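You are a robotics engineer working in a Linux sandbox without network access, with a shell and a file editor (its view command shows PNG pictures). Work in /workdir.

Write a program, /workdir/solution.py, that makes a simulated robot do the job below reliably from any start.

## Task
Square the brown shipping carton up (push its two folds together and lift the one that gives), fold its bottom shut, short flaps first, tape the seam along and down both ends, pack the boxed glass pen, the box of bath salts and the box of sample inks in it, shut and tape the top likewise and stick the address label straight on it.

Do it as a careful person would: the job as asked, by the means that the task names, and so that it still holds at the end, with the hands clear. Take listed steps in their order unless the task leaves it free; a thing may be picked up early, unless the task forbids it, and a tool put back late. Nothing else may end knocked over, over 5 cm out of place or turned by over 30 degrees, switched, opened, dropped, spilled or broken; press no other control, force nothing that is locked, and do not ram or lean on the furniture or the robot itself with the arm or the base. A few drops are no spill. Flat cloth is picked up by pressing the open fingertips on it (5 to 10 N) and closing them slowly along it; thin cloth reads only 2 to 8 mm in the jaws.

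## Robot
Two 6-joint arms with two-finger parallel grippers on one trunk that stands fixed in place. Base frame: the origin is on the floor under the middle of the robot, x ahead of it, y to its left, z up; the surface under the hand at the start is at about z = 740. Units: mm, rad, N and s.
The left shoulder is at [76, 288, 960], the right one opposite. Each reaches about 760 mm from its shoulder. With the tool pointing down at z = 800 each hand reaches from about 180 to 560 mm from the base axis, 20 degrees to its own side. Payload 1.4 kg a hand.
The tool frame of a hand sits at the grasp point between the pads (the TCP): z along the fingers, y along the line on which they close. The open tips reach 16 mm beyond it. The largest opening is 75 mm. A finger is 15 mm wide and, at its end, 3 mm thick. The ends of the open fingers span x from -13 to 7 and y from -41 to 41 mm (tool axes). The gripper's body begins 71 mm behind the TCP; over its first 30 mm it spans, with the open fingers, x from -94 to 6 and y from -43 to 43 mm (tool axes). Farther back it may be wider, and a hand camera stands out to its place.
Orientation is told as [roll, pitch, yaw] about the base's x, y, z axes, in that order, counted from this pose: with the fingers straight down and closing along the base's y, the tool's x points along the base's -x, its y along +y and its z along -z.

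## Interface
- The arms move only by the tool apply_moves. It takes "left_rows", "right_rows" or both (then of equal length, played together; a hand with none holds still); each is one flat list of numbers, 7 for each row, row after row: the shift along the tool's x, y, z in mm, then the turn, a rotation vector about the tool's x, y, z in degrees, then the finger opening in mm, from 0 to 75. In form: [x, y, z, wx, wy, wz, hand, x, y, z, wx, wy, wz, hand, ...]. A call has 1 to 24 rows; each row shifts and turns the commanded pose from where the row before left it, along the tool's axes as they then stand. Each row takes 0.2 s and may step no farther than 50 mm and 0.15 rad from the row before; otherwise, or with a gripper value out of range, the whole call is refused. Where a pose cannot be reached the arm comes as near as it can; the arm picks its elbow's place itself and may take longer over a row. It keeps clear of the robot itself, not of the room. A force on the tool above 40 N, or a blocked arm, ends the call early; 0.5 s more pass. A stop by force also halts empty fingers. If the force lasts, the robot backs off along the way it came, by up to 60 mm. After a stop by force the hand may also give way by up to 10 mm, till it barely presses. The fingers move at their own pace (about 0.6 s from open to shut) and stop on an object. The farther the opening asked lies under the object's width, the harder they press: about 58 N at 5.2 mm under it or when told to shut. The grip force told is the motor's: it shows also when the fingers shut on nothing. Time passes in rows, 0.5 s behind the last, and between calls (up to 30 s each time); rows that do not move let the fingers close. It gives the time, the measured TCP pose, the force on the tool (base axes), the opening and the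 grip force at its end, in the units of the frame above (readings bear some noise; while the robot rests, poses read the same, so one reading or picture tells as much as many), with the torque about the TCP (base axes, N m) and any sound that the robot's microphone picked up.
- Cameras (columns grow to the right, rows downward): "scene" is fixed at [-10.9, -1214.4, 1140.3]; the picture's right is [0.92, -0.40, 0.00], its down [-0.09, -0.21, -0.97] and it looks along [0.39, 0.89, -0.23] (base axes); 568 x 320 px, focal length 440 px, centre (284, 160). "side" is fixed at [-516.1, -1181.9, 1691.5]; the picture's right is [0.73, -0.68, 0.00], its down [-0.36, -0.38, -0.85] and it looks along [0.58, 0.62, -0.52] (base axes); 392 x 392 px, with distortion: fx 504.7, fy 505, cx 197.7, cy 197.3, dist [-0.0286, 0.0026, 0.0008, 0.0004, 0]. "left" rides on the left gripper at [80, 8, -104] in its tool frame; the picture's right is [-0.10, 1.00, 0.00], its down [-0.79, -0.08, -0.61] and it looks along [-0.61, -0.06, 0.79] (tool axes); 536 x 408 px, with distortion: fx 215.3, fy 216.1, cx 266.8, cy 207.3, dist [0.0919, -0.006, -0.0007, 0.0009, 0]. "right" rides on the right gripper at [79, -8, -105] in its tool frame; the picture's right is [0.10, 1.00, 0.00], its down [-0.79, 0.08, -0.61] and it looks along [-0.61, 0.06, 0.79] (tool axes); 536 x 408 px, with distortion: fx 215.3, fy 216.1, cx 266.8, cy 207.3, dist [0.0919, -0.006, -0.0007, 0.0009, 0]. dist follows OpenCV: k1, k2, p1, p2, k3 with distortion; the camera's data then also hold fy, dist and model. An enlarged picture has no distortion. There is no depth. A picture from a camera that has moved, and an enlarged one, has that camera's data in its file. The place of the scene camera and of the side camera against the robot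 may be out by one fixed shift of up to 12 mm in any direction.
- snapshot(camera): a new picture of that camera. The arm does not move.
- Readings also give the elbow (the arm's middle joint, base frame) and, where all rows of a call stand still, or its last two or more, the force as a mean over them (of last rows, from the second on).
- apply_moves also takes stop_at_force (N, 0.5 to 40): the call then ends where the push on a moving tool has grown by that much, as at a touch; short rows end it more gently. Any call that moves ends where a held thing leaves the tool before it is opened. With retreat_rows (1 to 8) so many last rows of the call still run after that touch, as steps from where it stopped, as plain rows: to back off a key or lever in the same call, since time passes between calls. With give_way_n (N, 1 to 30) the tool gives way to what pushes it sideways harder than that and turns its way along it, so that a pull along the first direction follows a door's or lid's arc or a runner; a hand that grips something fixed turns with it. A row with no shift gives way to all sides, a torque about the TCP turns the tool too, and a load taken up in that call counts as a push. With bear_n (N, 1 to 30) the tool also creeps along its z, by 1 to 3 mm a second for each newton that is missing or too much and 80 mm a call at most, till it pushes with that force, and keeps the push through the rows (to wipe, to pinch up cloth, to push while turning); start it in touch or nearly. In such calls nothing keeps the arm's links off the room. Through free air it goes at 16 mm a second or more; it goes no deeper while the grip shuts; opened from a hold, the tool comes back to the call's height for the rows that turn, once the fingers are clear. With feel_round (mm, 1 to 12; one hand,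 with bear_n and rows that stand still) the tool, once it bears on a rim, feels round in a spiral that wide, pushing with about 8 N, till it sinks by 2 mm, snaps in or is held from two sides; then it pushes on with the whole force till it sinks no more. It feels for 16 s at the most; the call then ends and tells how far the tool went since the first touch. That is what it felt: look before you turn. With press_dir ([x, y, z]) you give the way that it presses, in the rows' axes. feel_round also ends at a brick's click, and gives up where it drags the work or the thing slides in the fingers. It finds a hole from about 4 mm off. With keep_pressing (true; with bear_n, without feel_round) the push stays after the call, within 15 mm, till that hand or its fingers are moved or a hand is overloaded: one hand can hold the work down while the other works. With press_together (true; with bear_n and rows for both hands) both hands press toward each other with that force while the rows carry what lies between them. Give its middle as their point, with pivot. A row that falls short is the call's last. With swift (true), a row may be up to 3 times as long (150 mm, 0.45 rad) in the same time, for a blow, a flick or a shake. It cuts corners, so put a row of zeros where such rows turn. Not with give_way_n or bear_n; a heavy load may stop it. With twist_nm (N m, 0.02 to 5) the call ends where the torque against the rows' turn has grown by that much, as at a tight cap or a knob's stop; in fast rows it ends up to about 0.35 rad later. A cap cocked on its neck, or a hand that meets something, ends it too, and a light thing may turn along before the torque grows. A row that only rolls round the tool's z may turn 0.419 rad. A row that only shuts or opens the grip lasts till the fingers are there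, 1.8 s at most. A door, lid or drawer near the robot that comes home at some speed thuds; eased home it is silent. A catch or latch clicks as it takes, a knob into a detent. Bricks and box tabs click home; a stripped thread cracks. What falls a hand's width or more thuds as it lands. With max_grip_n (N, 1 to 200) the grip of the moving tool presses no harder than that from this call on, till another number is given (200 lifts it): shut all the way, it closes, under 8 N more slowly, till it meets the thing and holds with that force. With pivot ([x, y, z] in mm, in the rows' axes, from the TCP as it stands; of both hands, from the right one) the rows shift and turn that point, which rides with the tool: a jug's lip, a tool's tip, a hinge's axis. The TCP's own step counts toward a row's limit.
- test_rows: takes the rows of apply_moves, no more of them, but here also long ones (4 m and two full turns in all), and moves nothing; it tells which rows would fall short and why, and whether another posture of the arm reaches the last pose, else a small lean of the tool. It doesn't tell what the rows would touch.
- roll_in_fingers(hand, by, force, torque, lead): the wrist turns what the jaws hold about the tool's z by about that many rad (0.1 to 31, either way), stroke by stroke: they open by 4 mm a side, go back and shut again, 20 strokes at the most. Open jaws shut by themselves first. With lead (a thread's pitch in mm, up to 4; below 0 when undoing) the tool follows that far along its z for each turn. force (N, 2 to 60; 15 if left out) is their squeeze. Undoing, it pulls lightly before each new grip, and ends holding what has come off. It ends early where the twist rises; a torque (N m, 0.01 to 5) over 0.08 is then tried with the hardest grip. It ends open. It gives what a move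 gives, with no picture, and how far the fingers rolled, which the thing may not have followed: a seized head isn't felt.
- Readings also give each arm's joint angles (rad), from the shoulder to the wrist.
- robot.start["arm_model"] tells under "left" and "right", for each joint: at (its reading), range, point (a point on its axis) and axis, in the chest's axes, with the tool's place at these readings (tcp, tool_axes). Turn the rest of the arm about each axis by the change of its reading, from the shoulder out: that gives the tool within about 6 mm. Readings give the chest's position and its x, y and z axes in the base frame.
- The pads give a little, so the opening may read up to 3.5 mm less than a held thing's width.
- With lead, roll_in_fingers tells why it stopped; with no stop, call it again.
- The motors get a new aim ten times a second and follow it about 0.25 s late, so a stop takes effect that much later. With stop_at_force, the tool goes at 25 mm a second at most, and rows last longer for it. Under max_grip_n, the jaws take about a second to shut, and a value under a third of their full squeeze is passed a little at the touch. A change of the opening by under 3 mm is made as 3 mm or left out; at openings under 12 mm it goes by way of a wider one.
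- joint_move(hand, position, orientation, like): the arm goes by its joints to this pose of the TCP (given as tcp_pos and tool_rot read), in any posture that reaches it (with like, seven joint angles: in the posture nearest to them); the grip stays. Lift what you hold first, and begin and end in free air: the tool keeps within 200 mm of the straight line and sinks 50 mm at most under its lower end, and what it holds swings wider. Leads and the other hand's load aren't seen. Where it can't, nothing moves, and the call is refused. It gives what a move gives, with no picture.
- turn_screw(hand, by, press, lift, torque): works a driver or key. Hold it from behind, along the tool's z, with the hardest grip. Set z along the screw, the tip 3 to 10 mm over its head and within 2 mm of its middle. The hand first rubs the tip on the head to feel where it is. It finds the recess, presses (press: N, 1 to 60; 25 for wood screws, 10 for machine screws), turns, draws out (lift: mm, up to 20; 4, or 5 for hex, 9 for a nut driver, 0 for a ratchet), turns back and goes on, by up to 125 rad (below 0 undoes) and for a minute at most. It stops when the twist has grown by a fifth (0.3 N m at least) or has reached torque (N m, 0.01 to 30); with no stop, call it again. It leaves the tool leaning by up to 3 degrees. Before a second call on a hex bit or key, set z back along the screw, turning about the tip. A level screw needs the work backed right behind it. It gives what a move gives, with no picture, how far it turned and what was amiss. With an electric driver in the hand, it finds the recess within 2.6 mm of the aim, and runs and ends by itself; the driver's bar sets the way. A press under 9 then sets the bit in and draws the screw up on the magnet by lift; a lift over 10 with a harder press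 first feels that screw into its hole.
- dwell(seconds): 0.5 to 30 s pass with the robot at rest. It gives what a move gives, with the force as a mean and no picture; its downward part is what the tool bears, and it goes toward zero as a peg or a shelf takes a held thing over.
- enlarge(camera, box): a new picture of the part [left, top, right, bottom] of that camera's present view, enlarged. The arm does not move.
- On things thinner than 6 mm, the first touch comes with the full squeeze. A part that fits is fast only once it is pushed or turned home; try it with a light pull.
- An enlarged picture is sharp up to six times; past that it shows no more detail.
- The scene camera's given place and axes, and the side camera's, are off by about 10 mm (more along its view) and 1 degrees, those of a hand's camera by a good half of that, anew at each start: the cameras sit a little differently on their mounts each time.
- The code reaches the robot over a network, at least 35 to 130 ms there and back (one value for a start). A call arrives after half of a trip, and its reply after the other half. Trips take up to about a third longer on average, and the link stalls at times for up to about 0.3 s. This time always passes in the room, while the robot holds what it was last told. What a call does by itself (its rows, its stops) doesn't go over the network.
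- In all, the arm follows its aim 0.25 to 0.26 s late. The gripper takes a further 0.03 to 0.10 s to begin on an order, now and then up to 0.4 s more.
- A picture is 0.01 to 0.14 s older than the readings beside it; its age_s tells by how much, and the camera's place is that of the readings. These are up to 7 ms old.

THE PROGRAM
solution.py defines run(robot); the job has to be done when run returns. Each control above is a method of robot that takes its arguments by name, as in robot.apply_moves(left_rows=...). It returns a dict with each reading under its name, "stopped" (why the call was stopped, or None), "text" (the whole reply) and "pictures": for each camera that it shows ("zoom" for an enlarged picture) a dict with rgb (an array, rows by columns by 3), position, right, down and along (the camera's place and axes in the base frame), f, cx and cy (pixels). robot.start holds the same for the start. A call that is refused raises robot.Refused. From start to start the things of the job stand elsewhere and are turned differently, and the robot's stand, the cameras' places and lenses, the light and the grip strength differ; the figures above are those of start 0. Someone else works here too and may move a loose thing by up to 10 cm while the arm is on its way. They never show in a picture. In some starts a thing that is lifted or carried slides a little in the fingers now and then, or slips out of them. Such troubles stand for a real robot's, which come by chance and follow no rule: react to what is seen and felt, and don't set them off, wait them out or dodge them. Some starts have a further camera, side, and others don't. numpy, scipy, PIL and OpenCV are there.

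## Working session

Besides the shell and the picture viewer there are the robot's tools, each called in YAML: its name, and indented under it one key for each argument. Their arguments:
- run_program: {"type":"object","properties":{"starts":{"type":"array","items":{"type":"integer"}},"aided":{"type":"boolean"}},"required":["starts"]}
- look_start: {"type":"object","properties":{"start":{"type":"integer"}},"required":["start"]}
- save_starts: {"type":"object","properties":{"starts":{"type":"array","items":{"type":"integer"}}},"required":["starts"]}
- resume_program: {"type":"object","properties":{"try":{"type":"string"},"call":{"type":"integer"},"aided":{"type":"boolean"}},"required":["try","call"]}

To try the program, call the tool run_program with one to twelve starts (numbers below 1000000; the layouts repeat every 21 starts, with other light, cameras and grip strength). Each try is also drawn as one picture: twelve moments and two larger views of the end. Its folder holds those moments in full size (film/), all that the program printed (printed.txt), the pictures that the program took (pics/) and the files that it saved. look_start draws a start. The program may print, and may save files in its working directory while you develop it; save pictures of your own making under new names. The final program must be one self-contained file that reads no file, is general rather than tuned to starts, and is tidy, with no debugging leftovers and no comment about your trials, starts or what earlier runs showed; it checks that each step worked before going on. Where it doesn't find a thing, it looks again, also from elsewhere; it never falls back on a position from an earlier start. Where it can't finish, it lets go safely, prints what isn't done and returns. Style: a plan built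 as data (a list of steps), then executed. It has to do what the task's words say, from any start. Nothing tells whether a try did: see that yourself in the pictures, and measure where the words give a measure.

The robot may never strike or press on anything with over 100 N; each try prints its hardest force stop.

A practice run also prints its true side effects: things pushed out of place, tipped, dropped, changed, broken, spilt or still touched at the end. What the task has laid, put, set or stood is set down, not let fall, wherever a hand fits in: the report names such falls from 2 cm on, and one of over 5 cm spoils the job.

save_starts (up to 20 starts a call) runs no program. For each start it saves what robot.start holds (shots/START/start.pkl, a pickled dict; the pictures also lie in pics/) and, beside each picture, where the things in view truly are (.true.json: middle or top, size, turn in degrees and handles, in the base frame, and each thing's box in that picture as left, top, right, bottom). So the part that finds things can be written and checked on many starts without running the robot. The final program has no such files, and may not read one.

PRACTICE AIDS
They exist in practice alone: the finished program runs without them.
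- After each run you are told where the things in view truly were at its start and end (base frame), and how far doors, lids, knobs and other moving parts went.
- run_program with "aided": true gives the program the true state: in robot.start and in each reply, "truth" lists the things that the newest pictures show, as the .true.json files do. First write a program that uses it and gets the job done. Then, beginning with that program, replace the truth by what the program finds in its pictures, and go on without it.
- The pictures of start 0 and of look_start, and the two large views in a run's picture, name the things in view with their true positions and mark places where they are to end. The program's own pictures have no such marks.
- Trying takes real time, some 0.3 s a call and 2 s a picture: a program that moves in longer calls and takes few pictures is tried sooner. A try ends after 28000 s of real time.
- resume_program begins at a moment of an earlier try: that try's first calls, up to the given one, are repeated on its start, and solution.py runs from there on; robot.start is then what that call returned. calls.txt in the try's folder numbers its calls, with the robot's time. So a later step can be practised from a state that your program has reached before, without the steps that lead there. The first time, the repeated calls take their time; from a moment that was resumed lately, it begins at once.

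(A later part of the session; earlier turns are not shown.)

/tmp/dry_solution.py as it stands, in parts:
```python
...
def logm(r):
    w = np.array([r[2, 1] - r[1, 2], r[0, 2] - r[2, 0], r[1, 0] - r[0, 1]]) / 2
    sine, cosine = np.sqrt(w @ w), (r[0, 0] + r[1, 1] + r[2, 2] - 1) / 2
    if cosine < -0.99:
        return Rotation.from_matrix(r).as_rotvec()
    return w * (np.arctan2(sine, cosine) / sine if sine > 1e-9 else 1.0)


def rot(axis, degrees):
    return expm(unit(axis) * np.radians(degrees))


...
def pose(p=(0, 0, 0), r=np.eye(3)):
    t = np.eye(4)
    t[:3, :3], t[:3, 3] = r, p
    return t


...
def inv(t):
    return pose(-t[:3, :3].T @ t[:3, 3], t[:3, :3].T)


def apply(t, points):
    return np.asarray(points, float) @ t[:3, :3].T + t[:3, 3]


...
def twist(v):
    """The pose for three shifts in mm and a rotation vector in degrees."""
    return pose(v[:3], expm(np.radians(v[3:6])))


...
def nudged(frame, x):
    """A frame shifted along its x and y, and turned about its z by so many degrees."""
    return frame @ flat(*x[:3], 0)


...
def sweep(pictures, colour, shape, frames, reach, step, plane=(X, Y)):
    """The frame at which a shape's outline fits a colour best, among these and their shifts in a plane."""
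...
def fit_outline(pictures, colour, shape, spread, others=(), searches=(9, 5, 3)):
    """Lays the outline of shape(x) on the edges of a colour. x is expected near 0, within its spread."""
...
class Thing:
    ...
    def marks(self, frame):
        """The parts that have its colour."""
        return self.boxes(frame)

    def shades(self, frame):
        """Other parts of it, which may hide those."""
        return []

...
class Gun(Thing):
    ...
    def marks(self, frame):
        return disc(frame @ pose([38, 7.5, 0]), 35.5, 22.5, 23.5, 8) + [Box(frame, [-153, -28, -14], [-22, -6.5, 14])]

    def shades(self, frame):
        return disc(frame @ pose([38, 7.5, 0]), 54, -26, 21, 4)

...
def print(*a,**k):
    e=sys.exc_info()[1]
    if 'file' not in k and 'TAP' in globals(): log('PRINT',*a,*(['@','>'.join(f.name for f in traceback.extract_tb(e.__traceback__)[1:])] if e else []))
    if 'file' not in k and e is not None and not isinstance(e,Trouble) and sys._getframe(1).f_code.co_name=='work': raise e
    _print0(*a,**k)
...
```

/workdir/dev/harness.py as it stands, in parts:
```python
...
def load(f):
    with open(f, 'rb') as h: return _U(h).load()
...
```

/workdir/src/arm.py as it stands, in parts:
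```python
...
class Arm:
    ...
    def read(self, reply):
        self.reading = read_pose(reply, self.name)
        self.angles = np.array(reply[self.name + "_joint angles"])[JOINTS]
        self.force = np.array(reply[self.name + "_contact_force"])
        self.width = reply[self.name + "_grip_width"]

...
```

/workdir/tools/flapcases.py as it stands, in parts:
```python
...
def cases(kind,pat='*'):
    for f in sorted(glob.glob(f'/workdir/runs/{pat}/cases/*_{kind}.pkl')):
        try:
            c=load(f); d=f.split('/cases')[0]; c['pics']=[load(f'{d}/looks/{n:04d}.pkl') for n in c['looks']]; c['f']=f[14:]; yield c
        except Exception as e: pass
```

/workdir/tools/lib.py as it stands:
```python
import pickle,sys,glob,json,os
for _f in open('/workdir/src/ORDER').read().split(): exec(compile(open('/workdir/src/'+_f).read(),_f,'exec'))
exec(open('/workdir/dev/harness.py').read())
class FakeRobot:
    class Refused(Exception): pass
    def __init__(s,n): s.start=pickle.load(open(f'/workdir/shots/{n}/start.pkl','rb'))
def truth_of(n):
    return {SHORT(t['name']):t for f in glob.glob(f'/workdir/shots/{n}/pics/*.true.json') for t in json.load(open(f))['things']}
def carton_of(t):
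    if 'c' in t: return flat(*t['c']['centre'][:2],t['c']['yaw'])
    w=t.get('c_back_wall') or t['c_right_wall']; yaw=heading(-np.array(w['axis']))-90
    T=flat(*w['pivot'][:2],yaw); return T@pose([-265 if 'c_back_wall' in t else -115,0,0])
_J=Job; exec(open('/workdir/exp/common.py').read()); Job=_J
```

```bash
cd /workdir && cat src/fit.py; cat tools/flapcases.py | head -20
```

```text
def solve(residuals, x, sigma, centre=None, scale=1.0, rounds=6):
    """Robust least squares with a Gaussian prior. Gives the solution and its covariance."""
    x, sigma = np.array(x, float), np.asarray(sigma, float)
    centre = np.zeros(len(x)) if centre is None else np.asarray(centre, float)
    steps = np.diag(np.minimum(sigma, 1.0) * 1e-3)
    for _ in range(rounds):
        r = residuals(x)
        jac = np.column_stack([(residuals(x + s) - r) / s.max() for s in steps])
        step = np.zeros(len(x))
        for _ in range(5):
            weight = 1 / (1 + ((r + jac @ step) / scale) ** 2) / scale ** 2 / 4
            normal = jac.T @ (jac * weight[:, None]) + np.diag(sigma ** -2.0)
            step = -np.linalg.solve(normal, jac.T @ (weight * r) + (x - centre) / sigma ** 2)
        x += step
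        if np.abs(step).max() < 0.02:
            break
    return x, np.linalg.inv(normal)


def along(segments, spacing):
    """Evenly spread places on line segments, as segment numbers and fractions."""
    counts = np.maximum(2, np.linalg.norm(segments[:, 1] - segments[:, 0], axis=1) / spacing).astype(int)
    return np.repeat(np.arange(len(segments)), counts), np.concatenate([(np.arange(n) + 0.5) / n for n in counts])


class Edges:
    """Where the edges of a model are found in a picture.

    Segments are given in the camera's frame. With sign 1 the feature is higher on the right of a segment
    as the picture shows it, with -1 on its left, with 0 on either side. Of two edges, the one nearer to the aim
    is taken, which lies so many pixels to the right."""

    def __init__(self, picture, feature, segments, search, least, sign=1, spacing=5.0, hidden=None, aim=0):
        self.picture = picture
        index, part = along(segments, spacing)
        a, b = segments[index, 0], segments[index, 1]
        points = a + part[:, None] * (b - a)
        pixels = picture.project(points)
        tangent = picture.project(points + 0.01 * (b - a)) - pixels
        tangent /= np.linalg.norm(tangent, axis=1, keepdims=True) + 1e-9
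        normal = tangent[:, ::-1] * [-1, 1]
        seen = picture.inside(pixels, 4) & (points[:, 2] > 15) & picture.clear(pixels)
        if hidden is not None:
            seen &= ~hidden(points, index)
        offsets = np.arange(-search - 1.5, search + 1.6, 0.5)
        line = pixels[:, None] + offsets[None, :, None] * normal[:, None]
        profile = sum(sample(feature, line + k * tangent[:, None]) for k in (-1.2, 0, 1.2)) / 3
        slope = gaussian_filter1d(profile, 1.4, axis=1, order=1) * 2
        sign = np.broadcast_to(sign, len(segments))[index, None]
        slope = np.where(sign == 0, np.abs(slope), slope * sign)
        slope[~picture.clear(line)] = 0
        peak = (slope[:, 3:-3] >= slope[:, 2:-4]) & (slope[:, 3:-3] >= slope[:, 4:-2])
        score = np.minimum(slope[:, 3:-3], 4 * least) + 0.05 * slope[:, 3:-3]
        j = np.argmax(peak * score * (1 - 0.4 * np.abs(offsets[3:-3] - aim) / search), axis=1) + 3
        k = np.arange(len(j))
        before, here, after = slope[k, j - 1], slope[k, j], slope[k, j + 1]
        shift = offsets[j] + 0.25 * np.clip((before - after) / np.minimum(before - 2 * here + after, -1e-6), -1, 1)
        found = seen & (here > least) & peak[k, j - 3]
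        self.expected = np.bincount(index[seen], minlength=len(segments))
        self.index, self.part, self.normal = index[found], part[found], normal[found]
        self.pixels = (pixels + shift[:, None] * normal)[found]

    def residuals(self, segments):
        a, b = segments[self.index, 0], segments[self.index, 1]
        pixels = self.picture.project(a + self.part[:, None] * (b - a)) if len(a) else self.pixels
        return ((pixels - self.pixels) * self.normal).sum(axis=1)

    def support(self, segments, within=1.0):
        """For each segment, how many of its places lie on an edge."""
        return np.bincount(self.index[np.abs(self.residuals(segments)) < within], minlength=len(self.expected))


def chain_of(points):
    points = np.asarray(points, float)
    return np.stack([points[:-1], points[1:]], axis=1)


Fit = namedtuple("Fit", "x share count spread")


class Outline:
    """The outer outline of a group of boxes as a picture shows it, with the boxes on its right.

    Parts of it that lie behind the other boxes, or within so many pixels of another part, are left out."""

    def __init__(self, picture, boxes, others=(), apart=2.0):
        self.picture, self.boxes, self.others, self.apart = picture, boxes, others, apart
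        self.eye, shared = picture.frame[:3, 3], np.equal(*SIGNS[BOX_EDGES.T])
        picks = []
        for k, box in enumerate(boxes):
            facing = SIGNS[BOX_EDGES[:, 0]] * apply(inv(box.frame), self.eye) > box.half
            rim = BOX_EDGES[(facing & shared).sum(axis=1) == 1]
            a, b = (box.corners() - self.eye)[rim.T]
            picks.append(8 * k + np.where((np.cross(a, b) @ (box.frame[:3, 3] - self.eye) > 0)[:, None], rim, rim[:, ::-1]))
        self.picks = np.vstack(picks)
        self.segments = self.moved(np.vstack([box.corners() for box in boxes]))
        self.outward = unit(np.cross(self.segments[:, 1], self.segments[:, 0]))

    def moved(self, corners):
        """Its segments in the camera's frame, for other places of the boxes' corners."""
        return apply(inv(self.picture.frame), corners[self.picks])

    def hidden(self, points, index):
        pixel = self.outward[index] * np.linalg.norm(points, axis=1, keepdims=True) / self.picture.focal[0]
        rays = (points + np.multiply.outer([0.5, self.apart], pixel)) @ self.picture.frame[:3, :3].T
        return np.any([np.isfinite(box.entry(self.eye, rays)) for box in self.boxes]
                      + [box.entry(self.eye, rays) < 1 for box in self.others], axis=(0, 1))

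    def flanks(self, offset, spacing):
        """Points of the base frame so many mm inside and outside of the outline."""
        index, part = along(self.segments, spacing)
        points = self.segments[index, 0] + part[:, None] * (self.segments[index, 1] - self.segments[index, 0])
        keep = ~self.hidden(points, index)
        return apply(self.picture.frame, points[keep] + np.multiply.outer([-offset, offset], self.outward[index[keep]]))


def sweep(pictures, colour, shape, frames, reach, step, plane=(X, Y)):
    """The frame at which a shape's outline fits a colour best, among these and their shifts in a plane."""
    grid = np.arange(-reach, reach + 0.1, step)
    shifts = np.stack(np.meshgrid(grid, grid), axis=-1).reshape(-1, 2) @ np.array(plane)
    scores = np.zeros((len(frames), len(shifts)))
    for picture in pictures:
        like = cv2.GaussianBlur(picture.like(colour), (0, 0), 1.5)
        for k, frame in enumerate(frames):
            boxes = shape(frame)
            spacing = np.clip(max(box.half.max() for box in boxes) / 5, 8, 30)
            points = Outline(picture, boxes).flanks(0.7 * step, spacing)[:, None] + shifts[:, None]
            pixels = picture.pixels(points)
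            u, v = np.moveaxis(np.clip(pixels.round().astype(int), 0, [picture.width - 1, picture.height - 1]), -1, 0)
            scores[k] += (np.subtract(*like[v, u]) * picture.clear(pixels).all(axis=0)).sum(axis=1)
    k, shift = np.unravel_index(scores.argmax(), scores.shape)
    return shifted(frames[k], shifts[shift])


def fit_outline(pictures, colour, shape, spread, others=(), searches=(9, 5, 3)):
    """Lays the outline of shape(x) on the edges of a colour. x is expected near 0, within its spread."""
    x = np.zeros(len(spread))
    for search in searches:
        outlines = [Outline(picture, shape(x), others, search) for picture in pictures]
        found = [Edges(o.picture, o.picture.like(colour), o.segments, search, 0.06, hidden=o.hidden) for o in outlines]

        def residuals(x):
            corners = np.vstack([box.corners() for box in shape(x)])
            return np.concatenate([edges.residuals(outline.moved(corners)) for outline, edges in zip(outlines, found)])
        x, covariance = solve(residuals, x, spread, scale=search / 3, rounds=3)
    count = (np.abs(residuals(x)) < 2.5).sum()
    return Fit(x, count / max(sum(edges.expected.sum() for edges in found), 1), count, np.sqrt(np.diag(covariance)))
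exec(open('/workdir/tools/lib.py').read())
def cases(kind,pat='*'):
    for f in sorted(glob.glob(f'/workdir/runs/{pat}/cases/*_{kind}.pkl')):
        try:
            c=load(f); d=f.split('/cases')[0]; c['pics']=[load(f'{d}/looks/{n:04d}.pkl') for n in c['looks']]; c['f']=f[14:]; yield c
        except Exception as e: pass
```

```bash
cd /workdir && cat > /tmp/v1.py <<'EOF'
exec(open('/workdir/tools/flapcases.py').read())
TK={'pen':'pen','bath salts':'bath_salts','inks':'sample_inks','tape gun':'red_tape_gun','label':'address_label'}
job=load(glob.glob('/workdir/runs/082_start2/ck_*s23.pkl')[0])['job']
things={t.name:t for t in [*job.goods,job.gun,job.label]}
for c in cases('relook',sys.argv[1]):
    th=things[c['name']]; t=c['truth'].get(TK[th.name])
    if th.name!=sys.argv[2] or t is None or t['tilt']>3: continue
    f=c['G']@pose(t['centre'],rot(Z,t['yaw']+90*(th.name=='label')))
    if th.name!='tape gun' and f[:3,0]@c['before'][:3,0]<0: f=nudged(f,[0,0,180])
    others=[b for k,v in c['others'].items() if k not in (th.name,'unseen') for b in v]
    pics=c['pics']; frame=sweep(pics, th.colour, th.marks, [nudged(c['before'], [0, 0, yaw]) for yaw in (0, -5, 5, -10, 10)], 12, 4)
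    out=[]
    for spread in ([15,15,.01,.01,.01,10],[15,15,8,.01,.01,10],[15,15,8,1.5,1.5,10]):
        fit=fit_outline(pics,th.colour,lambda x:th.marks(frame@twist(x)),spread,[*others,*th.shades(frame)])
        d=inv(f)@frame@twist(fit.x)
        out.append(f"{fit.share:.2f} {fit.count} {d[:3,3].round().astype(int)} {np.degrees(logm(d[:3,:3])).round().astype(int)} s{fit.spread[:3].max():.1f}")
    e=apply(inv(f),pics[0].frame[:3,3])
    print(c['f'][:22],f[:2,3].round().astype(int),'eye',e.round().astype(int),' | '.join(out))
EOF
python3 /tmp/v1.py '082*' 'tape gun' | cut -c1-210
```

```text
Traceback (most recent call last):
  File "/tmp/v1.py", line 4, in <module>
    things={t.name:t for t in [*job.goods,job.gun,job.label]}
            ^^^^^^
AttributeError: 'str' object has no attribute 'name'
```

```bash
cd /workdir && cat src/job.py
```

```text
# ----------------------------------------------------------------------------------------------------------------------
# The job
# ----------------------------------------------------------------------------------------------------------------------

TAPING_GRASPS = [gun_grasp(True, lean) for lean in (-12, -6, 0)]
GUN_CHOICES = {(False, 30): 0, (False, 22): 0.5, (False, 14): 2, (False, 6): 5, (True, -12): 0, (True, -24): 0.3, (True, 0): 0.3, (True, 10): 2,
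               (False, 35): 3, (False, 30, 10): 3, (False, 35, 12): 6, (False, 35, 20): 10, (False, 38, 26): 16, (False, 35, -12): 6}
GUN_GRASPS = [gun_grasp(*choice) for choice in GUN_CHOICES], list(GUN_CHOICES.values())
IDEAL_SITES = {SIDE: (410, -200, -5), BOTTOM: (430, -170, 3), TOP: (450, -165, 3)}
SLANTS = (40, 33)                                                 # by how much the carton may be turned for taping
SHIFTS = np.array(sorted(np.mgrid[-120:121:15, -120:76:15, 0:1].reshape(3, -1).T, key=lambda shift: np.hypot(shift[0], 1.3 * shift[1])))
TURNED_SHIFTS = (SHIFTS[:, None] + np.outer([0, -8, 8], Z)).reshape(-1, 3)
UNSEEN = [Box(pose(), [0, -1100, 0], [1200, 500, TABLE + 80]), Box(pose(), [-300, 420, 0], [1200, 600, 2000]),
          Box(pose([550, 0, TABLE], rot(Y, 22)), [0, -650, 0], [300, 20, 310])]           # kept clear of till the room is known


CREASED = 40                                                      # the angle from which a flap counts as creased
NO_ROOM = "there is no room to work in"


def shut(carton):
    return carton.folded(WALLS, carton.up, 90)


def roomiest(sites, suits, leeways=(9, 4, 0)):
    """The first of these sites that suits even if the carton misses it by as much as may be."""
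    misses = np.array([[1, 0.6, -0.25], [1, 0.6, 0.25], [-1, -0.6, 0], [0, 0, 0]])
    return first((site for leeway in leeways for site in sites if all(map(suits, site + leeway * misses))), NO_ROOM)


class Job:
    """For each step, a method that does it and one that tells whether it is done."""

    def __init__(self, robot):
        rig = self.rig = Rig(robot)
        self.calibration, self.sight, self.hands = Calibration(rig), Sight(rig), Handling(rig)
        self.carrying = Carrying(rig, self.sight)
        self.packing, self.taping, self.labelling = Packing(rig, self.carrying), Taping(rig, self.hands), Labelling(rig, self.hands)
        self.goods = {thing.name: thing for thing in (boxed("pen", "purple", [200, 44, 33], 1.0), boxed("bath salts", "yellow", [100, 55, 40], 2.0),
                                                      boxed("inks", "teal", [80, 52, 45], 1.5))}
        self.gun, self.label = Gun(), Label()
        self.sites, self.slants = {}, {}                           # where the carton is squared and each end closed, how it is taped
        self.stands, self.landings = {}, {}                        # where it can be tumbled, where it shall be when an end has come up
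        self.moved, self.packed, self.label_laid, self.attempt = set(), set(), False, 0
        rig.obstacles["unseen"] = UNSEEN

    def see_carton(self):
        """The carton, looked at anew if it has been touched."""
        hands = self.hands
        if hands.guesses:
            hands.place_carton(self.sight.measure(hands.guesses, hands.bent))
            hands.guesses = []
        return hands.carton

    # Getting to know the place

    def find_mounts(self):
        for arm in self.rig.arms:
            if not arm.mounted and not arm.find_mount(self.rig.look(arm)):
                arm.find_mount(self.sight.scan(arm.name, (250, 600), (-400, 100)))

    def mounts_found(self):
        return all(arm.mounted for arm in self.rig.arms)

    def calibrate(self):
        rig, calibration = self.rig, self.calibration
        for arm in (rig.right, rig.left):
            calibration.add(rig.look(arm))
        for arm in (rig.right, rig.left):
            rig.park(rig.other(arm))
            for _ in range(14):
                if calibration.count(arm) >= 8:
                    break
                view = calibration.next_view(arm) if calibration.views else None
                if view is None:
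                    calibration.add(self.sight.scan(arm.name, (250, 700), (-500, 50)))
                else:
                    rig.travel(arm, view)
                    calibration.add(rig.look(arm))

    def calibrated(self):
        return all(self.calibration.count(arm) >= 7 for arm in self.rig.arms)

    def survey(self):
        sight = self.sight
        pictures = self.calibration.pictures() + [sight.scan(*area) for area in AREAS[:4]]
        carton = lying_carton(self.calibration.carton, 2)
        sight.table = table = find_table(pictures, carton.corners()[:, 0].min())
        self.rig.obstacles["room"] = room_boxes(table, first([find_board(pictures, table)], "the board with the instructions is not found"))
        for thing in [self.label, self.gun, *self.goods.values()]:
            sight.search(thing, pictures)
        self.hands.place_carton(carton)
        self.calibration.views.clear()
        del self.rig.obstacles["unseen"]

    def surveyed(self):
        return self.hands.carton is not None

    # Making room

    def plan_taping(self, carton, grasps=TAPING_GRASPS):
        for grasp in grasps:
            with self.rig.right.supposing(**load_of(self.gun, grasp), grip=self.gun.width), self.rig.without(self.gun.name):
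                strip = self.taping.plan(shut(carton), grasp)
            if strip:
                return strip
        return None

    def plan_closing(self, carton):
        """How to fold the long flaps, where the seam can be taped as well; or None."""
        return self.plan_taping(carton) and self.hands.plan_folding(carton.folded(SHORT_WALLS, carton.up, 90), LONG_WALLS)

    def suits_lying(self, carton):
        """Whether the carton can be squared and stood up from where it lies."""
        hands = self.hands
        return (self.sight.on_table(carton.frame[:3, 3], 70) and hands.plan_bending(carton, raising(2))
                and hands.plan_bending(carton, overbending(64)) and self.plan_tumble(carton, BOTTOM, 3))

    def suits_closing(self, carton, slant, leeway):
        """Whether the standing carton can be closed at its site, also if it stands a little nearer or farther."""
        hands, slanted = self.hands, [carton.at([carton.site[0] + off, carton.site[1], slant]) for off in (0, -leeway, leeway)]
        return (self.sight.on_table(carton.frame[:3, 3], 90) and hands.has_room([carton, *slanted], 10) and all(map(self.plan_taping, slanted))
                and hands.plan_push(carton, slanted[0]) and hands.plan_folding(carton, SHORT_WALLS) and self.plan_closing(slanted[0]))

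    def suits_turning(self, carton):
        """Whether the carton, with its bottom shut, can be stood upright from where it lies."""
        return self.plan_turn(carton, carton.at(carton.site, TOP))

    def handover_spots(self, thing):
        """Places where a box may be set down for the right hand, and how awkward they are for it."""
        spots = np.array([thing.lying(x, y, yaw) for x in range(240, 541, 20) for y in range(-40, 181, 20) for yaw in range(0, 360, 15)])
        spots = spots[self.carrying.room_at(thing, spots) > 10]
        return spots, self.carrying.rate(self.rig.right, thing, spots, packing_grasps(thing)).min(axis=1)

    def suits_packing(self, carton, spots):
        """Whether the right hand can pack the carton at its site, with so many places beside it to take each box from."""
        with self.rig.without(carton=carton.boxes()):
            return self.sight.on_table(carton.frame[:3, 3], 85) and self.hands.has_room([carton], 10) and all(
                (self.handover_spots(thing)[1] < 10).sum() >= spots and self.packing.plan(carton, thing, packing_grasps(thing)[0])
                for thing in self.goods.values())

    def choose_sites(self):
        """Chooses where the carton shall lie and stand, as if the gun and the goods were out of the way."""
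        tube, sites, stands = Carton(np.eye(4)), self.sites, self.stands
        tray = tube.folded(WALLS, BOTTOM, 90)
        with self.rig.without(self.gun.name, *self.goods):
            for up, carton in ((TOP, tray), (BOTTOM, tube)):
                choices = ((site, slant, leeway) for leeway in (12, 0) for site in IDEAL_SITES[up] + SHIFTS for slant in SLANTS)
                sites[up], self.slants[up], _ = first((c for c in choices if self.suits_closing(carton.at(c[0], up), *c[1:])), NO_ROOM)
            choices = (site for spots in (14, 2) for site in sites[TOP] + SHIFTS[:90] if self.suits_packing(tray.at(site, TOP), spots))
            self.landings = {BOTTOM: sites[BOTTOM], TOP: first(choices, NO_ROOM)}
            stands[TOP] = roomiest(self.landings[TOP] + TURNED_SHIFTS, lambda site: self.suits_turning(tray.at(site, SIDE)))
            stands[BOTTOM] = roomiest(sites[BOTTOM] + TURNED_SHIFTS, lambda site: self.plan_tumble(tray.at(site, BOTTOM), TOP, 1))
            sites[SIDE] = roomiest(IDEAL_SITES[SIDE] + TURNED_SHIFTS[:300], lambda site: self.suits_lying(tube.at(site, SIDE)), (16, 9, 3))

    def sites_chosen(self):
        return SIDE in self.sites

    def crowding(self, thing, frames):
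        """For frames of a thing, by how many mm it reaches into the space that the hands need round the carton."""
        frames, balls, (xs, ys, _) = np.reshape(frames, (-1, 4, 4)), thing.balls(), np.transpose([*self.sites.values(), *self.stands.values(), *self.landings.values()])
        space = Box(pose(), [-500, ys.min() - 330, 0], [xs.max() + 180, ys.max() + 300, 2000])
        centres = balls[:, :3] @ frames[:, :3, :3].transpose(0, 2, 1) + frames[:, None, :3, 3]
        return np.maximum((balls[:, 3] - space.distance(centres)).max(axis=1), 0)

    def crowding_goods(self):
        return [thing for thing in self.goods.values() if thing.name not in self.moved and self.crowding(thing, thing.frame) > 0]

    def move_goods(self, thing, spots, costs, dragging):
        """The left hand takes a box to the best of these spots. Tells whether it can."""
        choices = np.array([(flipped, lean, roll) for flipped in (0, 1) for lean in range(-40, 41, 10) for roll in (0, -8, 8, -15, 15)])
        grasps, awkward = [box_grasp(thing, *choice) for choice in choices], np.abs(choices) ** [1, 1, 3] @ [0, 0.05, 0.007]
        if dragging and (self.carrying.rate(self.rig.left, thing, thing.frame, grasps) + awkward).min() > 12:
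            self.carrying.drag(self.rig.left, thing, grasps, awkward)
        return self.carrying.move(self.rig.left, thing, grasps, awkward, spots, costs)

    def clear_goods(self):
        while self.crowding_goods():
            for dragging, thing in product((False, True), sorted(self.crowding_goods(), key=lambda thing: -thing.frame[1, 3])):
                spots = np.array([thing.lying(x, y, yaw) for x in range(240, 661, 30) for y in range(100, 431, 25) for yaw in range(0, 360, 30)])
                if self.move_goods(thing, spots, self.crowding(thing, spots) / 3 - spots[:, 1, 3] / 60 + thing.span(spots, X) / 60, dragging):
                    self.moved.add(thing.name)
                    break
            else:
                raise Trouble("the goods cannot be moved out of the way")

    def goods_clear(self):
        return not self.crowding_goods()

    def lay_gun_ready(self):
        """Lays the gun out of the way and so that the right hand can take it in the grasp for taping."""
        gun, right = self.gun, self.rig.right
        spots = np.array([gun.lying(x, y, yaw) for x in range(300, 661, 30) for y in range(-800, -439, 30) for yaw in range(0, 360, 12)])
        costs = self.carrying.rate(right, gun, spots, TAPING_GRASPS).max(axis=1) + self.crowding(gun, spots) / 3
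        if not self.carrying.move(right, gun, *GUN_GRASPS, spots, costs):
            raise Trouble("the tape gun cannot be laid ready")
        self.moved.add(gun.name)

    def gun_ready(self):
        gun = self.gun
        within_reach = np.isfinite(self.carrying.rate(self.rig.right, gun, gun.frame, TAPING_GRASPS)).all()
        return within_reach and (gun.name in self.moved or not self.crowding(gun, gun.frame))

    def return_gun(self):
        spots = [nudged(self.gun.home, [x, y, yaw]) for x in (0, -12, 12) for y in (0, -12, 12) for yaw in (0, -8, 8)]
        costs = np.array([sum(gap(spot, self.gun.home)) for spot in spots])
        if not self.carrying.move(self.rig.right, self.gun, *GUN_GRASPS, spots, costs):
            raise Trouble("the tape gun cannot be put back")

    def gun_returned(self):
        return self.gun.home is None or np.less(gap(self.gun.frame, self.gun.home), (28, 15)).all()

    # Squaring the carton, and turning it

    def slide(self):
        self.hands.expect(self.hands.carton)
        carton = self.see_carton()
        goal = lying_carton(bed_of(carton.copy(corner=90).at(self.sites[SIDE])), carton.corner)
        self.hands.slide(first([self.hands.plan_slide(carton, goal)], "the hands cannot slide the carton"))

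    def slid(self):
        carton = self.see_carton()
        near = np.less(gap(bed_of(carton), bed_of(carton.copy(corner=90).at(self.sites[SIDE]))), np.multiply([20, 6], 1 + self.attempt / 2)).all()
        return near and self.suits_lying(lying_carton(bed_of(carton), 90))

    def bend(self, phases):
        carton = self.see_carton()
        self.hands.bend(first([self.hands.plan_bending(carton, phases(carton.corner))], "the hands cannot reach the carton's folds"))

    def open_up(self):
        if self.see_carton().corner < 8 and not self.slid():
            self.slide()
        self.bend(raising)

    def opened_up(self):
        return self.see_carton().corner > 50

    def square(self):
        self.bend(overbending if self.opened_up() else raising)

    def squared(self):
        return self.see_carton().corner > 85

    def slanted(self, end):
        return np.r_[self.sites[end][:2], self.slants[end]]

    def arrange(self, planner, site):
        """Pushes the standing carton to a site, or near it to where the planner has a plan for it, and gives that plan."""
        def suits(site):
            there = carton.at(site)
            with self.rig.without(carton=there.boxes()):
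                return self.sight.on_table(there.frame[:3, 3], 80) and self.hands.has_room([there]) and planner(there)

        for attempt in range(7):
            carton = self.see_carton()
            near = (np.abs(carton.site - site) < np.multiply([20, 20, 7], 1 + attempt / 3)).all()
            plan = near and planner(carton)
            if plan:
                return plan
            if near or not suits(site):
                site = roomiest(site + TURNED_SHIFTS[:210], suits, (8, 0))
            pushes = (self.hands.plan_push(carton, carton.at(site + shift)) for shift in SHIFTS[:13])
            self.hands.push(first(pushes, "the hands cannot turn the carton"))
        raise Trouble("the carton does not come to where the hands can work on it")

    def plan_turn(self, carton, goal):
        return self.sight.on_table(np.array([carton.frame, goal.frame])[:, :3, 3], [[65], [85]]).all() and self.hands.plan_tumble(carton, goal)

    def plan_tumble(self, carton, toward, choices=13):
        """How to give the carton the next quarter turn toward having an end uppermost, or None."""
        stand, landing = self.stands[toward], self.landings[toward]
        if carton.up == SIDE:
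            sites = [*np.linspace(landing, stand, int(np.linalg.norm(landing - stand) / 20), False), *stand + SHIFTS[:choices]]
            goals = (carton.at(site, toward) for site in sites)
        else:
            goals = (goal for site in stand + SHIFTS[:choices] for goal in [carton.at(site, SIDE)] if toward == BOTTOM or self.suits_turning(goal))
        return next(filter(None, (self.plan_turn(carton, goal) for goal in goals)), None)

    def turn_over(self, up):
        """Tumbles the carton by quarter turns till this end of it is uppermost."""
        for _ in range(2):
            carton, planner = self.see_carton(), partial(self.plan_tumble, toward=up)
            if carton.up == SIDE and not self.squared():
                self.square()
            elif carton.up == SIDE:
                self.hands.tumble(first([planner(carton)], "the hands cannot turn the carton over"))
            elif carton.up != up:
                self.hands.tumble(self.arrange(planner, self.stands[carton.up]))

    def turned_over(self, up):
        return self.see_carton().up == up

    # Closing an end

    def lowest(self, walls, end):
        """The angle of the less folded of two flaps."""
        return min(self.see_carton().flaps[wall, end] for wall in walls)

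    def fold_short_flaps(self, end):
        self.hands.fold(self.arrange(partial(self.hands.plan_folding, walls=SHORT_WALLS), self.sites[end]))

    def short_flaps_folded(self, end):
        return self.lowest(SHORT_WALLS, end) > 82

    def fold_long_flaps(self, end):
        if not self.hands.fold(self.arrange(self.plan_closing, self.slanted(end))) and not self.long_flaps_folded(end):
            self.fold_short_flaps(end)

    def long_flaps_folded(self, end):
        return self.lowest(LONG_WALLS, end) > CREASED

    def tape(self, end):
        rig, gun = self.rig, self.gun
        if not self.long_flaps_folded(end):
            self.fold_long_flaps(end)
        if not self.gun_ready():
            self.lay_gun_ready()
        self.carrying.take(rig.right, gun, self.arrange(self.plan_taping, self.slanted(end)).grasp)
        for _ in range(2):
            self.carrying.regard(rig.right)
            strip = first([self.plan_taping(self.hands.carton, [gun.grasp])], "the gun cannot be drawn over the carton")
            rig.travel(rig.right, strip.start)
        self.taping.tape(strip, shut(self.hands.carton))
        self.carrying.set_down(rig.right, gun.frame)

    def taped(self, end):
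        if self.lowest(LONG_WALLS, end) > 80 and self.sight.taped(self.hands.carton):
            return True
        if self.lowest(LONG_WALLS, end) > 80:
            self.hands.expect(self.hands.carton.folded(LONG_WALLS, end, SET * 90), bent=[(wall, end) for wall in LONG_WALLS])
        return False

    # Packing and labelling

    def pack(self, name):
        thing, right, carrying = self.goods[name], self.rig.right, self.carrying
        grasps = packing_grasps(thing)
        self.arrange(partial(self.packing.plan, thing=thing, grasp=grasps[0]), self.landings[TOP])
        if carrying.rate(right, thing, thing.frame, grasps).min() > 10:
            if not self.move_goods(thing, *self.handover_spots(thing), True):
                raise Trouble(f"the left hand cannot pass the {name} to the right one")
        carrying.take(right, thing, grasps[carrying.rate(right, thing, thing.frame, grasps).argmin()])
        self.packing.lower(self.hands.carton, thing)
        self.hands.expect(self.hands.carton)
        if self.sight.inside(right, thing, self.hands.carton):
            self.packed.add(name)
        else:
            self.sight.search(thing)

    def is_packed(self, name):
        return name in self.packed

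    def stick_label(self):
        rig, label, labelling = self.rig, self.label, self.labelling
        if self.label_laid and self.label_on_carton() is None:
            self.sight.search(label)
            self.label_laid = False
        if not self.label_laid:
            self.arrange(partial(labelling.plan, label=label.frame), self.slanted(TOP))
            rig.park(rig.right)
            self.sight.inspect(rig.left, label)
            plan = first([labelling.plan(self.hands.carton, label.frame)], "the label cannot be reached")
            labelling.take(plan.take)
            self.label_laid = True
            labelling.lay(plan.lay, plan.pin)
        carton = self.hands.carton
        self.hands.expect(carton)
        labelling.dab(first([labelling.plan_dabbing(carton, seam_of(carton) @ LABEL_SPOT)], "the label cannot be pressed on"))

    def label_on_carton(self):
        """By how many degrees the label on the carton is askew, or None where it isn't seen there."""
        spot = seam_of(self.see_carton()) @ LABEL_SPOT
        for arm, elevations in product(self.rig.arms[::-1], ((60, 88), (40, 65))):
            frame = found_near(self.label, [self.rig.watch(arm, self.label.marks(spot)[0].corners(), (180, 260), elevations)], spot, 30)
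            self.note("label seen", frame is not None and gap(frame, spot))
            if frame is not None:
                return gap(frame, spot)[1]
        return None

    def labelled(self):
        askew = self.label_on_carton() if self.label_laid else None
        return askew is not None and askew < 10

    def let_go(self):
        self.carrying.recover()

    def hands_empty(self):
        return not self.carrying.loads

    def clear_hands(self):
        for arm in self.rig.arms:
            self.rig.park(arm)

    def hands_clear(self):
        return all(np.abs(arm.q - PARKED[arm.name]).max() < 0.3 for arm in self.rig.arms)


Step = namedtuple("Step", "name do done arguments", defaults=[()])
TRIES = 5


def closing(name, end):
    return [Step(f"fold the short flaps of the {name}", Job.fold_short_flaps, Job.short_flaps_folded, [end]),
            Step(f"fold the long flaps of the {name}", Job.fold_long_flaps, Job.long_flaps_folded, [end]),
            Step(f"tape the {name}", Job.tape, Job.taped, [end])]


TIDYING = [Step("set down what the hands hold", Job.let_go, Job.hands_empty),
           Step("put the tape gun back", Job.return_gun, Job.gun_returned),
           Step("take the hands clear", Job.clear_hands, Job.hands_clear)]
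PLAN = [Step("find how the cameras sit on the hands", Job.find_mounts, Job.mounts_found),
        Step("find the carton and calibrate the arms on it", Job.calibrate, Job.calibrated),
        Step("find the table and the things on it", Job.survey, Job.surveyed),
        Step("choose where to work", Job.choose_sites, Job.sites_chosen),
        Step("move the goods out of the way", Job.clear_goods, Job.goods_clear),
        Step("lay the tape gun ready", Job.lay_gun_ready, Job.gun_ready),
        Step("slide the flat carton to its site", Job.slide, Job.slid),
        Step("push the carton's folds together", Job.open_up, Job.opened_up),
        Step("square the carton", Job.square, Job.squared),
        Step("stand the carton bottom up", Job.turn_over, Job.turned_over, [BOTTOM]),
        *closing("bottom", BOTTOM),
        Step("stand the carton upright", Job.turn_over, Job.turned_over, [TOP]),
        *(Step(f"pack the {name}", Job.pack, Job.is_packed, [name]) for name in SEATS),
        *closing("top", TOP),
        Step("stick the label on", Job.stick_label, Job.labelled)]


def work(job, step):
    """Does a step until its check is passed. Tells whether it was."""
    troubled, job.rig.wariness = False, 0.0
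    for attempt in range(TRIES + 1):
        try:
            if troubled:
                job.carrying.recover()
            job.attempt, job.rig.squeeze, troubled = attempt, 1.5 * attempt * troubled, False
            if step.done(job, *step.arguments):
                return True
            if attempt < TRIES:
                step.do(job, *step.arguments)
        except Exception as trouble:
            print(f"{step.name}: {trouble}")
            troubled = True
    return False


def run(robot):
    job, undone = Job(robot), list(PLAN)
    while undone and work(job, undone[0]):
        undone.pop(0)
    undone += [step for step in TIDYING if not work(job, step)]
    print("Not done: " + "; ".join(step.name for step in undone) if undone else "Done.")
```

```bash
cd /workdir && sed -i 's/\[\*job.goods,/[*job.goods.values(),/' /tmp/v1.py && python3 /tmp/v1.py '082*' 'tape gun' > /tmp/v1.txt; wc -l /tmp/v1.txt; awk 'NR%2==1' /tmp/v1.txt | cut -c5-200
```

```text
78 /tmp/v1.txt
start1/cases/0127_ [ 474 -644] eye [-163  -45  102] 0.93 66 [11 -1  0] [0 0 1] s1.7 | 0.94 74 [ 8 -1  2] [0 0 2] s3.1 | 0.94 74 [ 9 -1  1] [-1  0  1] s3.7
start1/cases/0352_ [ 323 -677] eye [ 42  -4 173] 0.75 67 [ 0 -5  0] [0 0 1] s0.6 | 1.00 86 [ 3 -4  9] [0 0 2] s0.8 | 0.98 94 [ 3 -4  8] [-1 -1  2] s1.1
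start1/cases/0365_ [ 323 -677] eye [ 28  -6 171] 0.81 79 [-1 -4  0] [0 0 1] s0.4 | 0.81 79 [-1 -4 -1] [0 0 1] s2.4 | 0.84 82 [ 0 -4  2] [-1 -1  1] s2.3
start1/cases/0433_ [ 324 -672] eye [ 23 -11 173] 0.75 76 [ 0 -5  0] [0 0 0] s0.5 | 0.89 87 [ 0 -5  6] [0 0 0] s1.7 | 0.90 89 [ 1 -5  7] [-1 -1  0] s1.5
start1/cases/0847_ [ 324 -671] eye [ 29  -9 175] 0.75 79 [ 0 -5  0] [0 0 1] s0.4 | 0.78 80 [ 1 -5  1] [0 0 1] s2.5 | 0.79 80 [ 1 -5  2] [-1 -1  1] s2.5
start1/cases/0934_ [ 326 -670] eye [ 28  -9 174] 0.75 76 [-1 -5  0] [0 0 1] s0.5 | 0.81 81 [ 0 -5  3] [0 0 1] s2.3 | 0.84 80 [ 1 -5  5] [ 0 -1  1] s1.8
start1/cases/1004_ [ 326 -670] eye [-155  -39  100] 0.94 65 [16 -4  0] [0 0 1] s2.3 | 0.95 74 [11 -4  2] [0 0 1] s3.4 | 0.97 76 [11 -4  2] [ 0 -1  1] s3.7
start1/cases/1018_ [ 326 -670] eye [-160  -38  103] 0.93 66 [18 -4  0] [0 0 1] s2.4 | 0.96 76 [13 -5  2] [0 0 1] s3.9 | 0.97 75 [12 -4  2] [ 0 -1  1] s4.2
start1/cases/1033_ [ 327 -671] eye [-154  -35   91] 0.88 65 [23 -5  0] [0 0 1] s2.8 | 0.95 74 [11 -5  3] [0 0 1] s3.0 | 0.97 77 [10 -5  3] [-1 -1  1] s3.7
start1/cases/1044_ [ 327 -671] eye [-156  -39  101] 0.91 63 [17 -3  0] [0 0 1] s2.4 | 0.95 73 [13 -3  1] [0 0 1] s3.9 | 0.97 75 [11 -3  2] [ 0 -1  1] s3.8
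start1/cases/1059_ [ 328 -671] eye [-160  -40  105] 0.91 64 [16 -3  0] [0 0 1] s2.4 | 0.92 65 [15 -3  1] [0 0 1] s4.7 | 0.94 68 [11 -3  1] [ 0 -1  1] s4.0
start1/cases/1074_ [ 328 -671] eye [-157  -39  109] 0.96 64 [13 -3  0] [0 0 1] s1.9 | 0.96 68 [14 -3  0] [0 0 1] s4.4 | 0.97 68 [11 -3  1] [ 0 -1  1] s3.7
start11/cases/0081 [ 619 -557] eye [-174  -13   70] 0.33 30 [24 -6  0] [ 0  0 -1] s8.6 | 0.94 91 [20 -1  8] [0 0 1] s4.1 | 0.97 94 [12 -1 10] [ 0 -1  2] s4.7
start11/cases/0097 [ 619 -557] eye [-169  -21   87] 0.47 36 [27  0  0] [0 0 1] s2.2 | 0.89 75 [18  0  8] [0 0 2] s3.7 | 0.93 75 [12 -1  9] [0 0 2] s4.3
start11/cases/0110 [ 619 -557] eye [-170  -17   82] 0.41 34 [28  0  0] [0 0 1] s3.9 | 0.90 80 [19  0  8] [0 0 2] s2.9 | 0.97 84 [13  0  9] [ 0 -1  2] s4.2
start11/cases/0127 [ 619 -557] eye [-173  -16   78] 0.37 33 [25  0  0] [0 0 2] s5.2 | 0.95 90 [18 -1  9] [0 0 2] s3.1 | 0.97 88 [12 -1 10] [ 0 -1  2] s3.8
start11/cases/0141 [ 619 -557] eye [-162  -20   94] 0.64 47 [44  1  0] [0 0 1] s3.6 | 0.89 67 [15  1  8] [0 0 2] s3.6 | 0.92 69 [14  1  8] [0 0 2] s4.5
start11/cases/0158 [ 618 -556] eye [-165  -26   92] 0.52 39 [26 -1  0] [0 0 2] s2.4 | 0.90 69 [15 -2  8] [0 0 3] s3.7 | 0.92 71 [13 -2  8] [0 0 3] s4.8
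start11/cases/0170 [ 618 -556] eye [-167  -11   86] 0.79 62 [46 -2  0] [0 0 2] s3.4 | 0.92 83 [24 -1  4] [0 0 2] s4.2 | 0.96 80 [16 -1  6] [ 0 -1  3] s4.6
start11/cases/0182 [ 618 -556] eye [-166  -26   96] 0.57 41 [23  0  0] [0 0 3] s2.2 | 0.92 69 [13  0  8] [0 0 2] s3.8 | 0.93 70 [12  0  8] [0 0 2] s4.4
start11/cases/0197 [ 618 -556] eye [-170  -26   92] 0.48 34 [26  0  0] [0 0 2] s4.4 | 0.91 73 [15 -1  8] [0 0 2] s3.8 | 0.95 75 [12 -1  9] [0 0 2] s4.4
start11/cases/0210 [ 618 -556] eye [-167  -22   85] 0.44 36 [31  0  0] [0 0 2] s1.8 | 0.91 79 [19  0  8] [0 0 2] s3.6 | 0.94 79 [14  0  8] [0 0 2] s4.4
start11/cases/0228 [ 618 -556] eye [-166  -16   80] 0.43 37 [32 -1  0] [0 0 2] s3.6 | 0.91 81 [20 -1  8] [0 0 2] s3.8 | 0.95 82 [13 -1  9] [ 0 -1  2] s4.0
start11/cases/0245 [ 618 -556] eye [-170  -11   87] 0.73 61 [44 -2  0] [0 0 1] s3.3 | 0.92 85 [20 -1  5] [0 0 2] s3.8 | 0.97 84 [14 -1  6] [ 0 -1  2] s4.5
start11/cases/0258 [ 618 -556] eye [-159  -24   94] 0.52 38 [28  1  0] [0 0 2] s2.1 | 0.89 67 [16 -1  9] [0 0 2] s3.7 | 0.89 67 [15 -1  9] [0 0 2] s4.8
start2/cases/0123_ [ 307 -739] eye [-152  -32  101] 0.98 59 [ 6 -6  0] [0 0 0] s1.3 | 0.98 59 [ 8 -6 -1] [0 0 0] s2.7 | 1.00 60 [ 7 -7 -1] [0 0 0] s2.8
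start2/cases/0353_ [ 307 -739] eye [ 22 -15 162] 0.94 88 [ 3 -5  0] [0 0 0] s0.3 | 0.97 90 [ 4 -5  3] [0 0 0] s1.1 | 0.97 90 [ 5 -5  3] [ 0 -1  0] s1.2
start2/cases/0366_ [ 307 -739] eye [ 24 -15 165] 0.91 89 [ 3 -5  0] [0 0 0] s0.3 | 0.96 93 [ 4 -5  3] [0 0 0] s1.0 | 0.96 93 [ 4 -5  2] [ 0 -1  0] s1.2
start2/cases/0426_ [ 307 -739] eye [ 21 -12 163] 0.96 90 [ 2 -5  0] [0 0 0] s0.3 | 0.96 89 [ 3 -5  2] [0 0 0] s1.2 | 0.96 89 [ 3 -5  2] [ 0 -1  0] s1.2
start2/cases/0960_ [ 304 -739] eye [ 20 -14 160] 0.93 85 [ 3 -6  0] [0 0 0] s0.3 | 0.97 88 [ 4 -5  3] [0 0 0] s0.9 | 0.97 87 [ 4 -5  3] [ 0 -1  0] s1.1
start2/cases/1054_ [ 423 -598] eye [-167  -25   98] 0.97 60 [-4  1  0] [0 0 1] s1.5 | 0.97 60 [-4  1  0] [0 0 1] s2.9 | 0.97 60 [-5  1  0] [0 0 1] s3.0
start8/cases/0123_ [ 388 -618] eye [-155  -31  100] 0.97 60 [ 5 -1  0] [0 0 1] s1.5 | 0.96 66 [ 4 -1  1] [0 0 1] s3.1 | 0.99 68 [ 3 -1  1] [0 0 1] s3.0
start8/cases/0352_ [ 388 -618] eye [ 16  -6 166] 0.82 83 [-3 -2  0] [0 0 1] s0.4 | 0.98 94 [-3 -1  7] [0 0 1] s1.0 | 0.96 93 [-2 -1  7] [ 0 -1  1] s1.1
start8/cases/0778_ [ 387 -618] eye [ 16  -7 165] 0.86 86 [-4 -2  0] [0 0 0] s0.4 | 0.98 93 [-3 -1  7] [0 0 1] s1.0 | 0.95 94 [-3 -1  7] [ 0 -1  1] s1.1
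start8/cases/0791_ [ 387 -618] eye [ 17  -5 158] 0.81 79 [-3 -3  0] [0 0 0] s0.4 | 0.98 91 [-3 -1  7] [0 0 1] s0.9 | 0.99 92 [-2 -2  7] [-1 -1  0] s1.1
start8/cases/0806_ [ 387 -618] eye [ 15  -5 161] 0.83 81 [-3 -2  0] [0 0 0] s0.4 | 0.98 90 [-3 -1  6] [0 0 1] s1.2 | 0.97 90 [-3 -2  7] [-2 -1  0] s1.2
start8/cases/0819_ [ 387 -618] eye [ 17  -6 160] 0.79 77 [-3 -3  0] [0 0 0] s0.4 | 1.00 94 [-3 -1  7] [0 0 1] s1.1 | 0.96 93 [-3 -1  7] [ 0 -1  0] s1.1
start8/cases/0833_ [ 387 -618] eye [ 16  -6 166] 0.82 82 [-3 -2  0] [0 0 0] s0.4 | 1.00 96 [-3 -1  7] [0 0 0] s1.0 | 0.97 94 [-3 -1  7] [ 0 -1  0] s1.1
start8/cases/0993_ [ 387 -614] eye [-160  -33  102] 0.98 65 [ 4 -2  0] [0 0 1] s1.5 | 0.97 73 [ 3 -2  1] [0 0 1] s2.9 | 0.97 72 [ 3 -2  1] [0 0 1] s3.0
```

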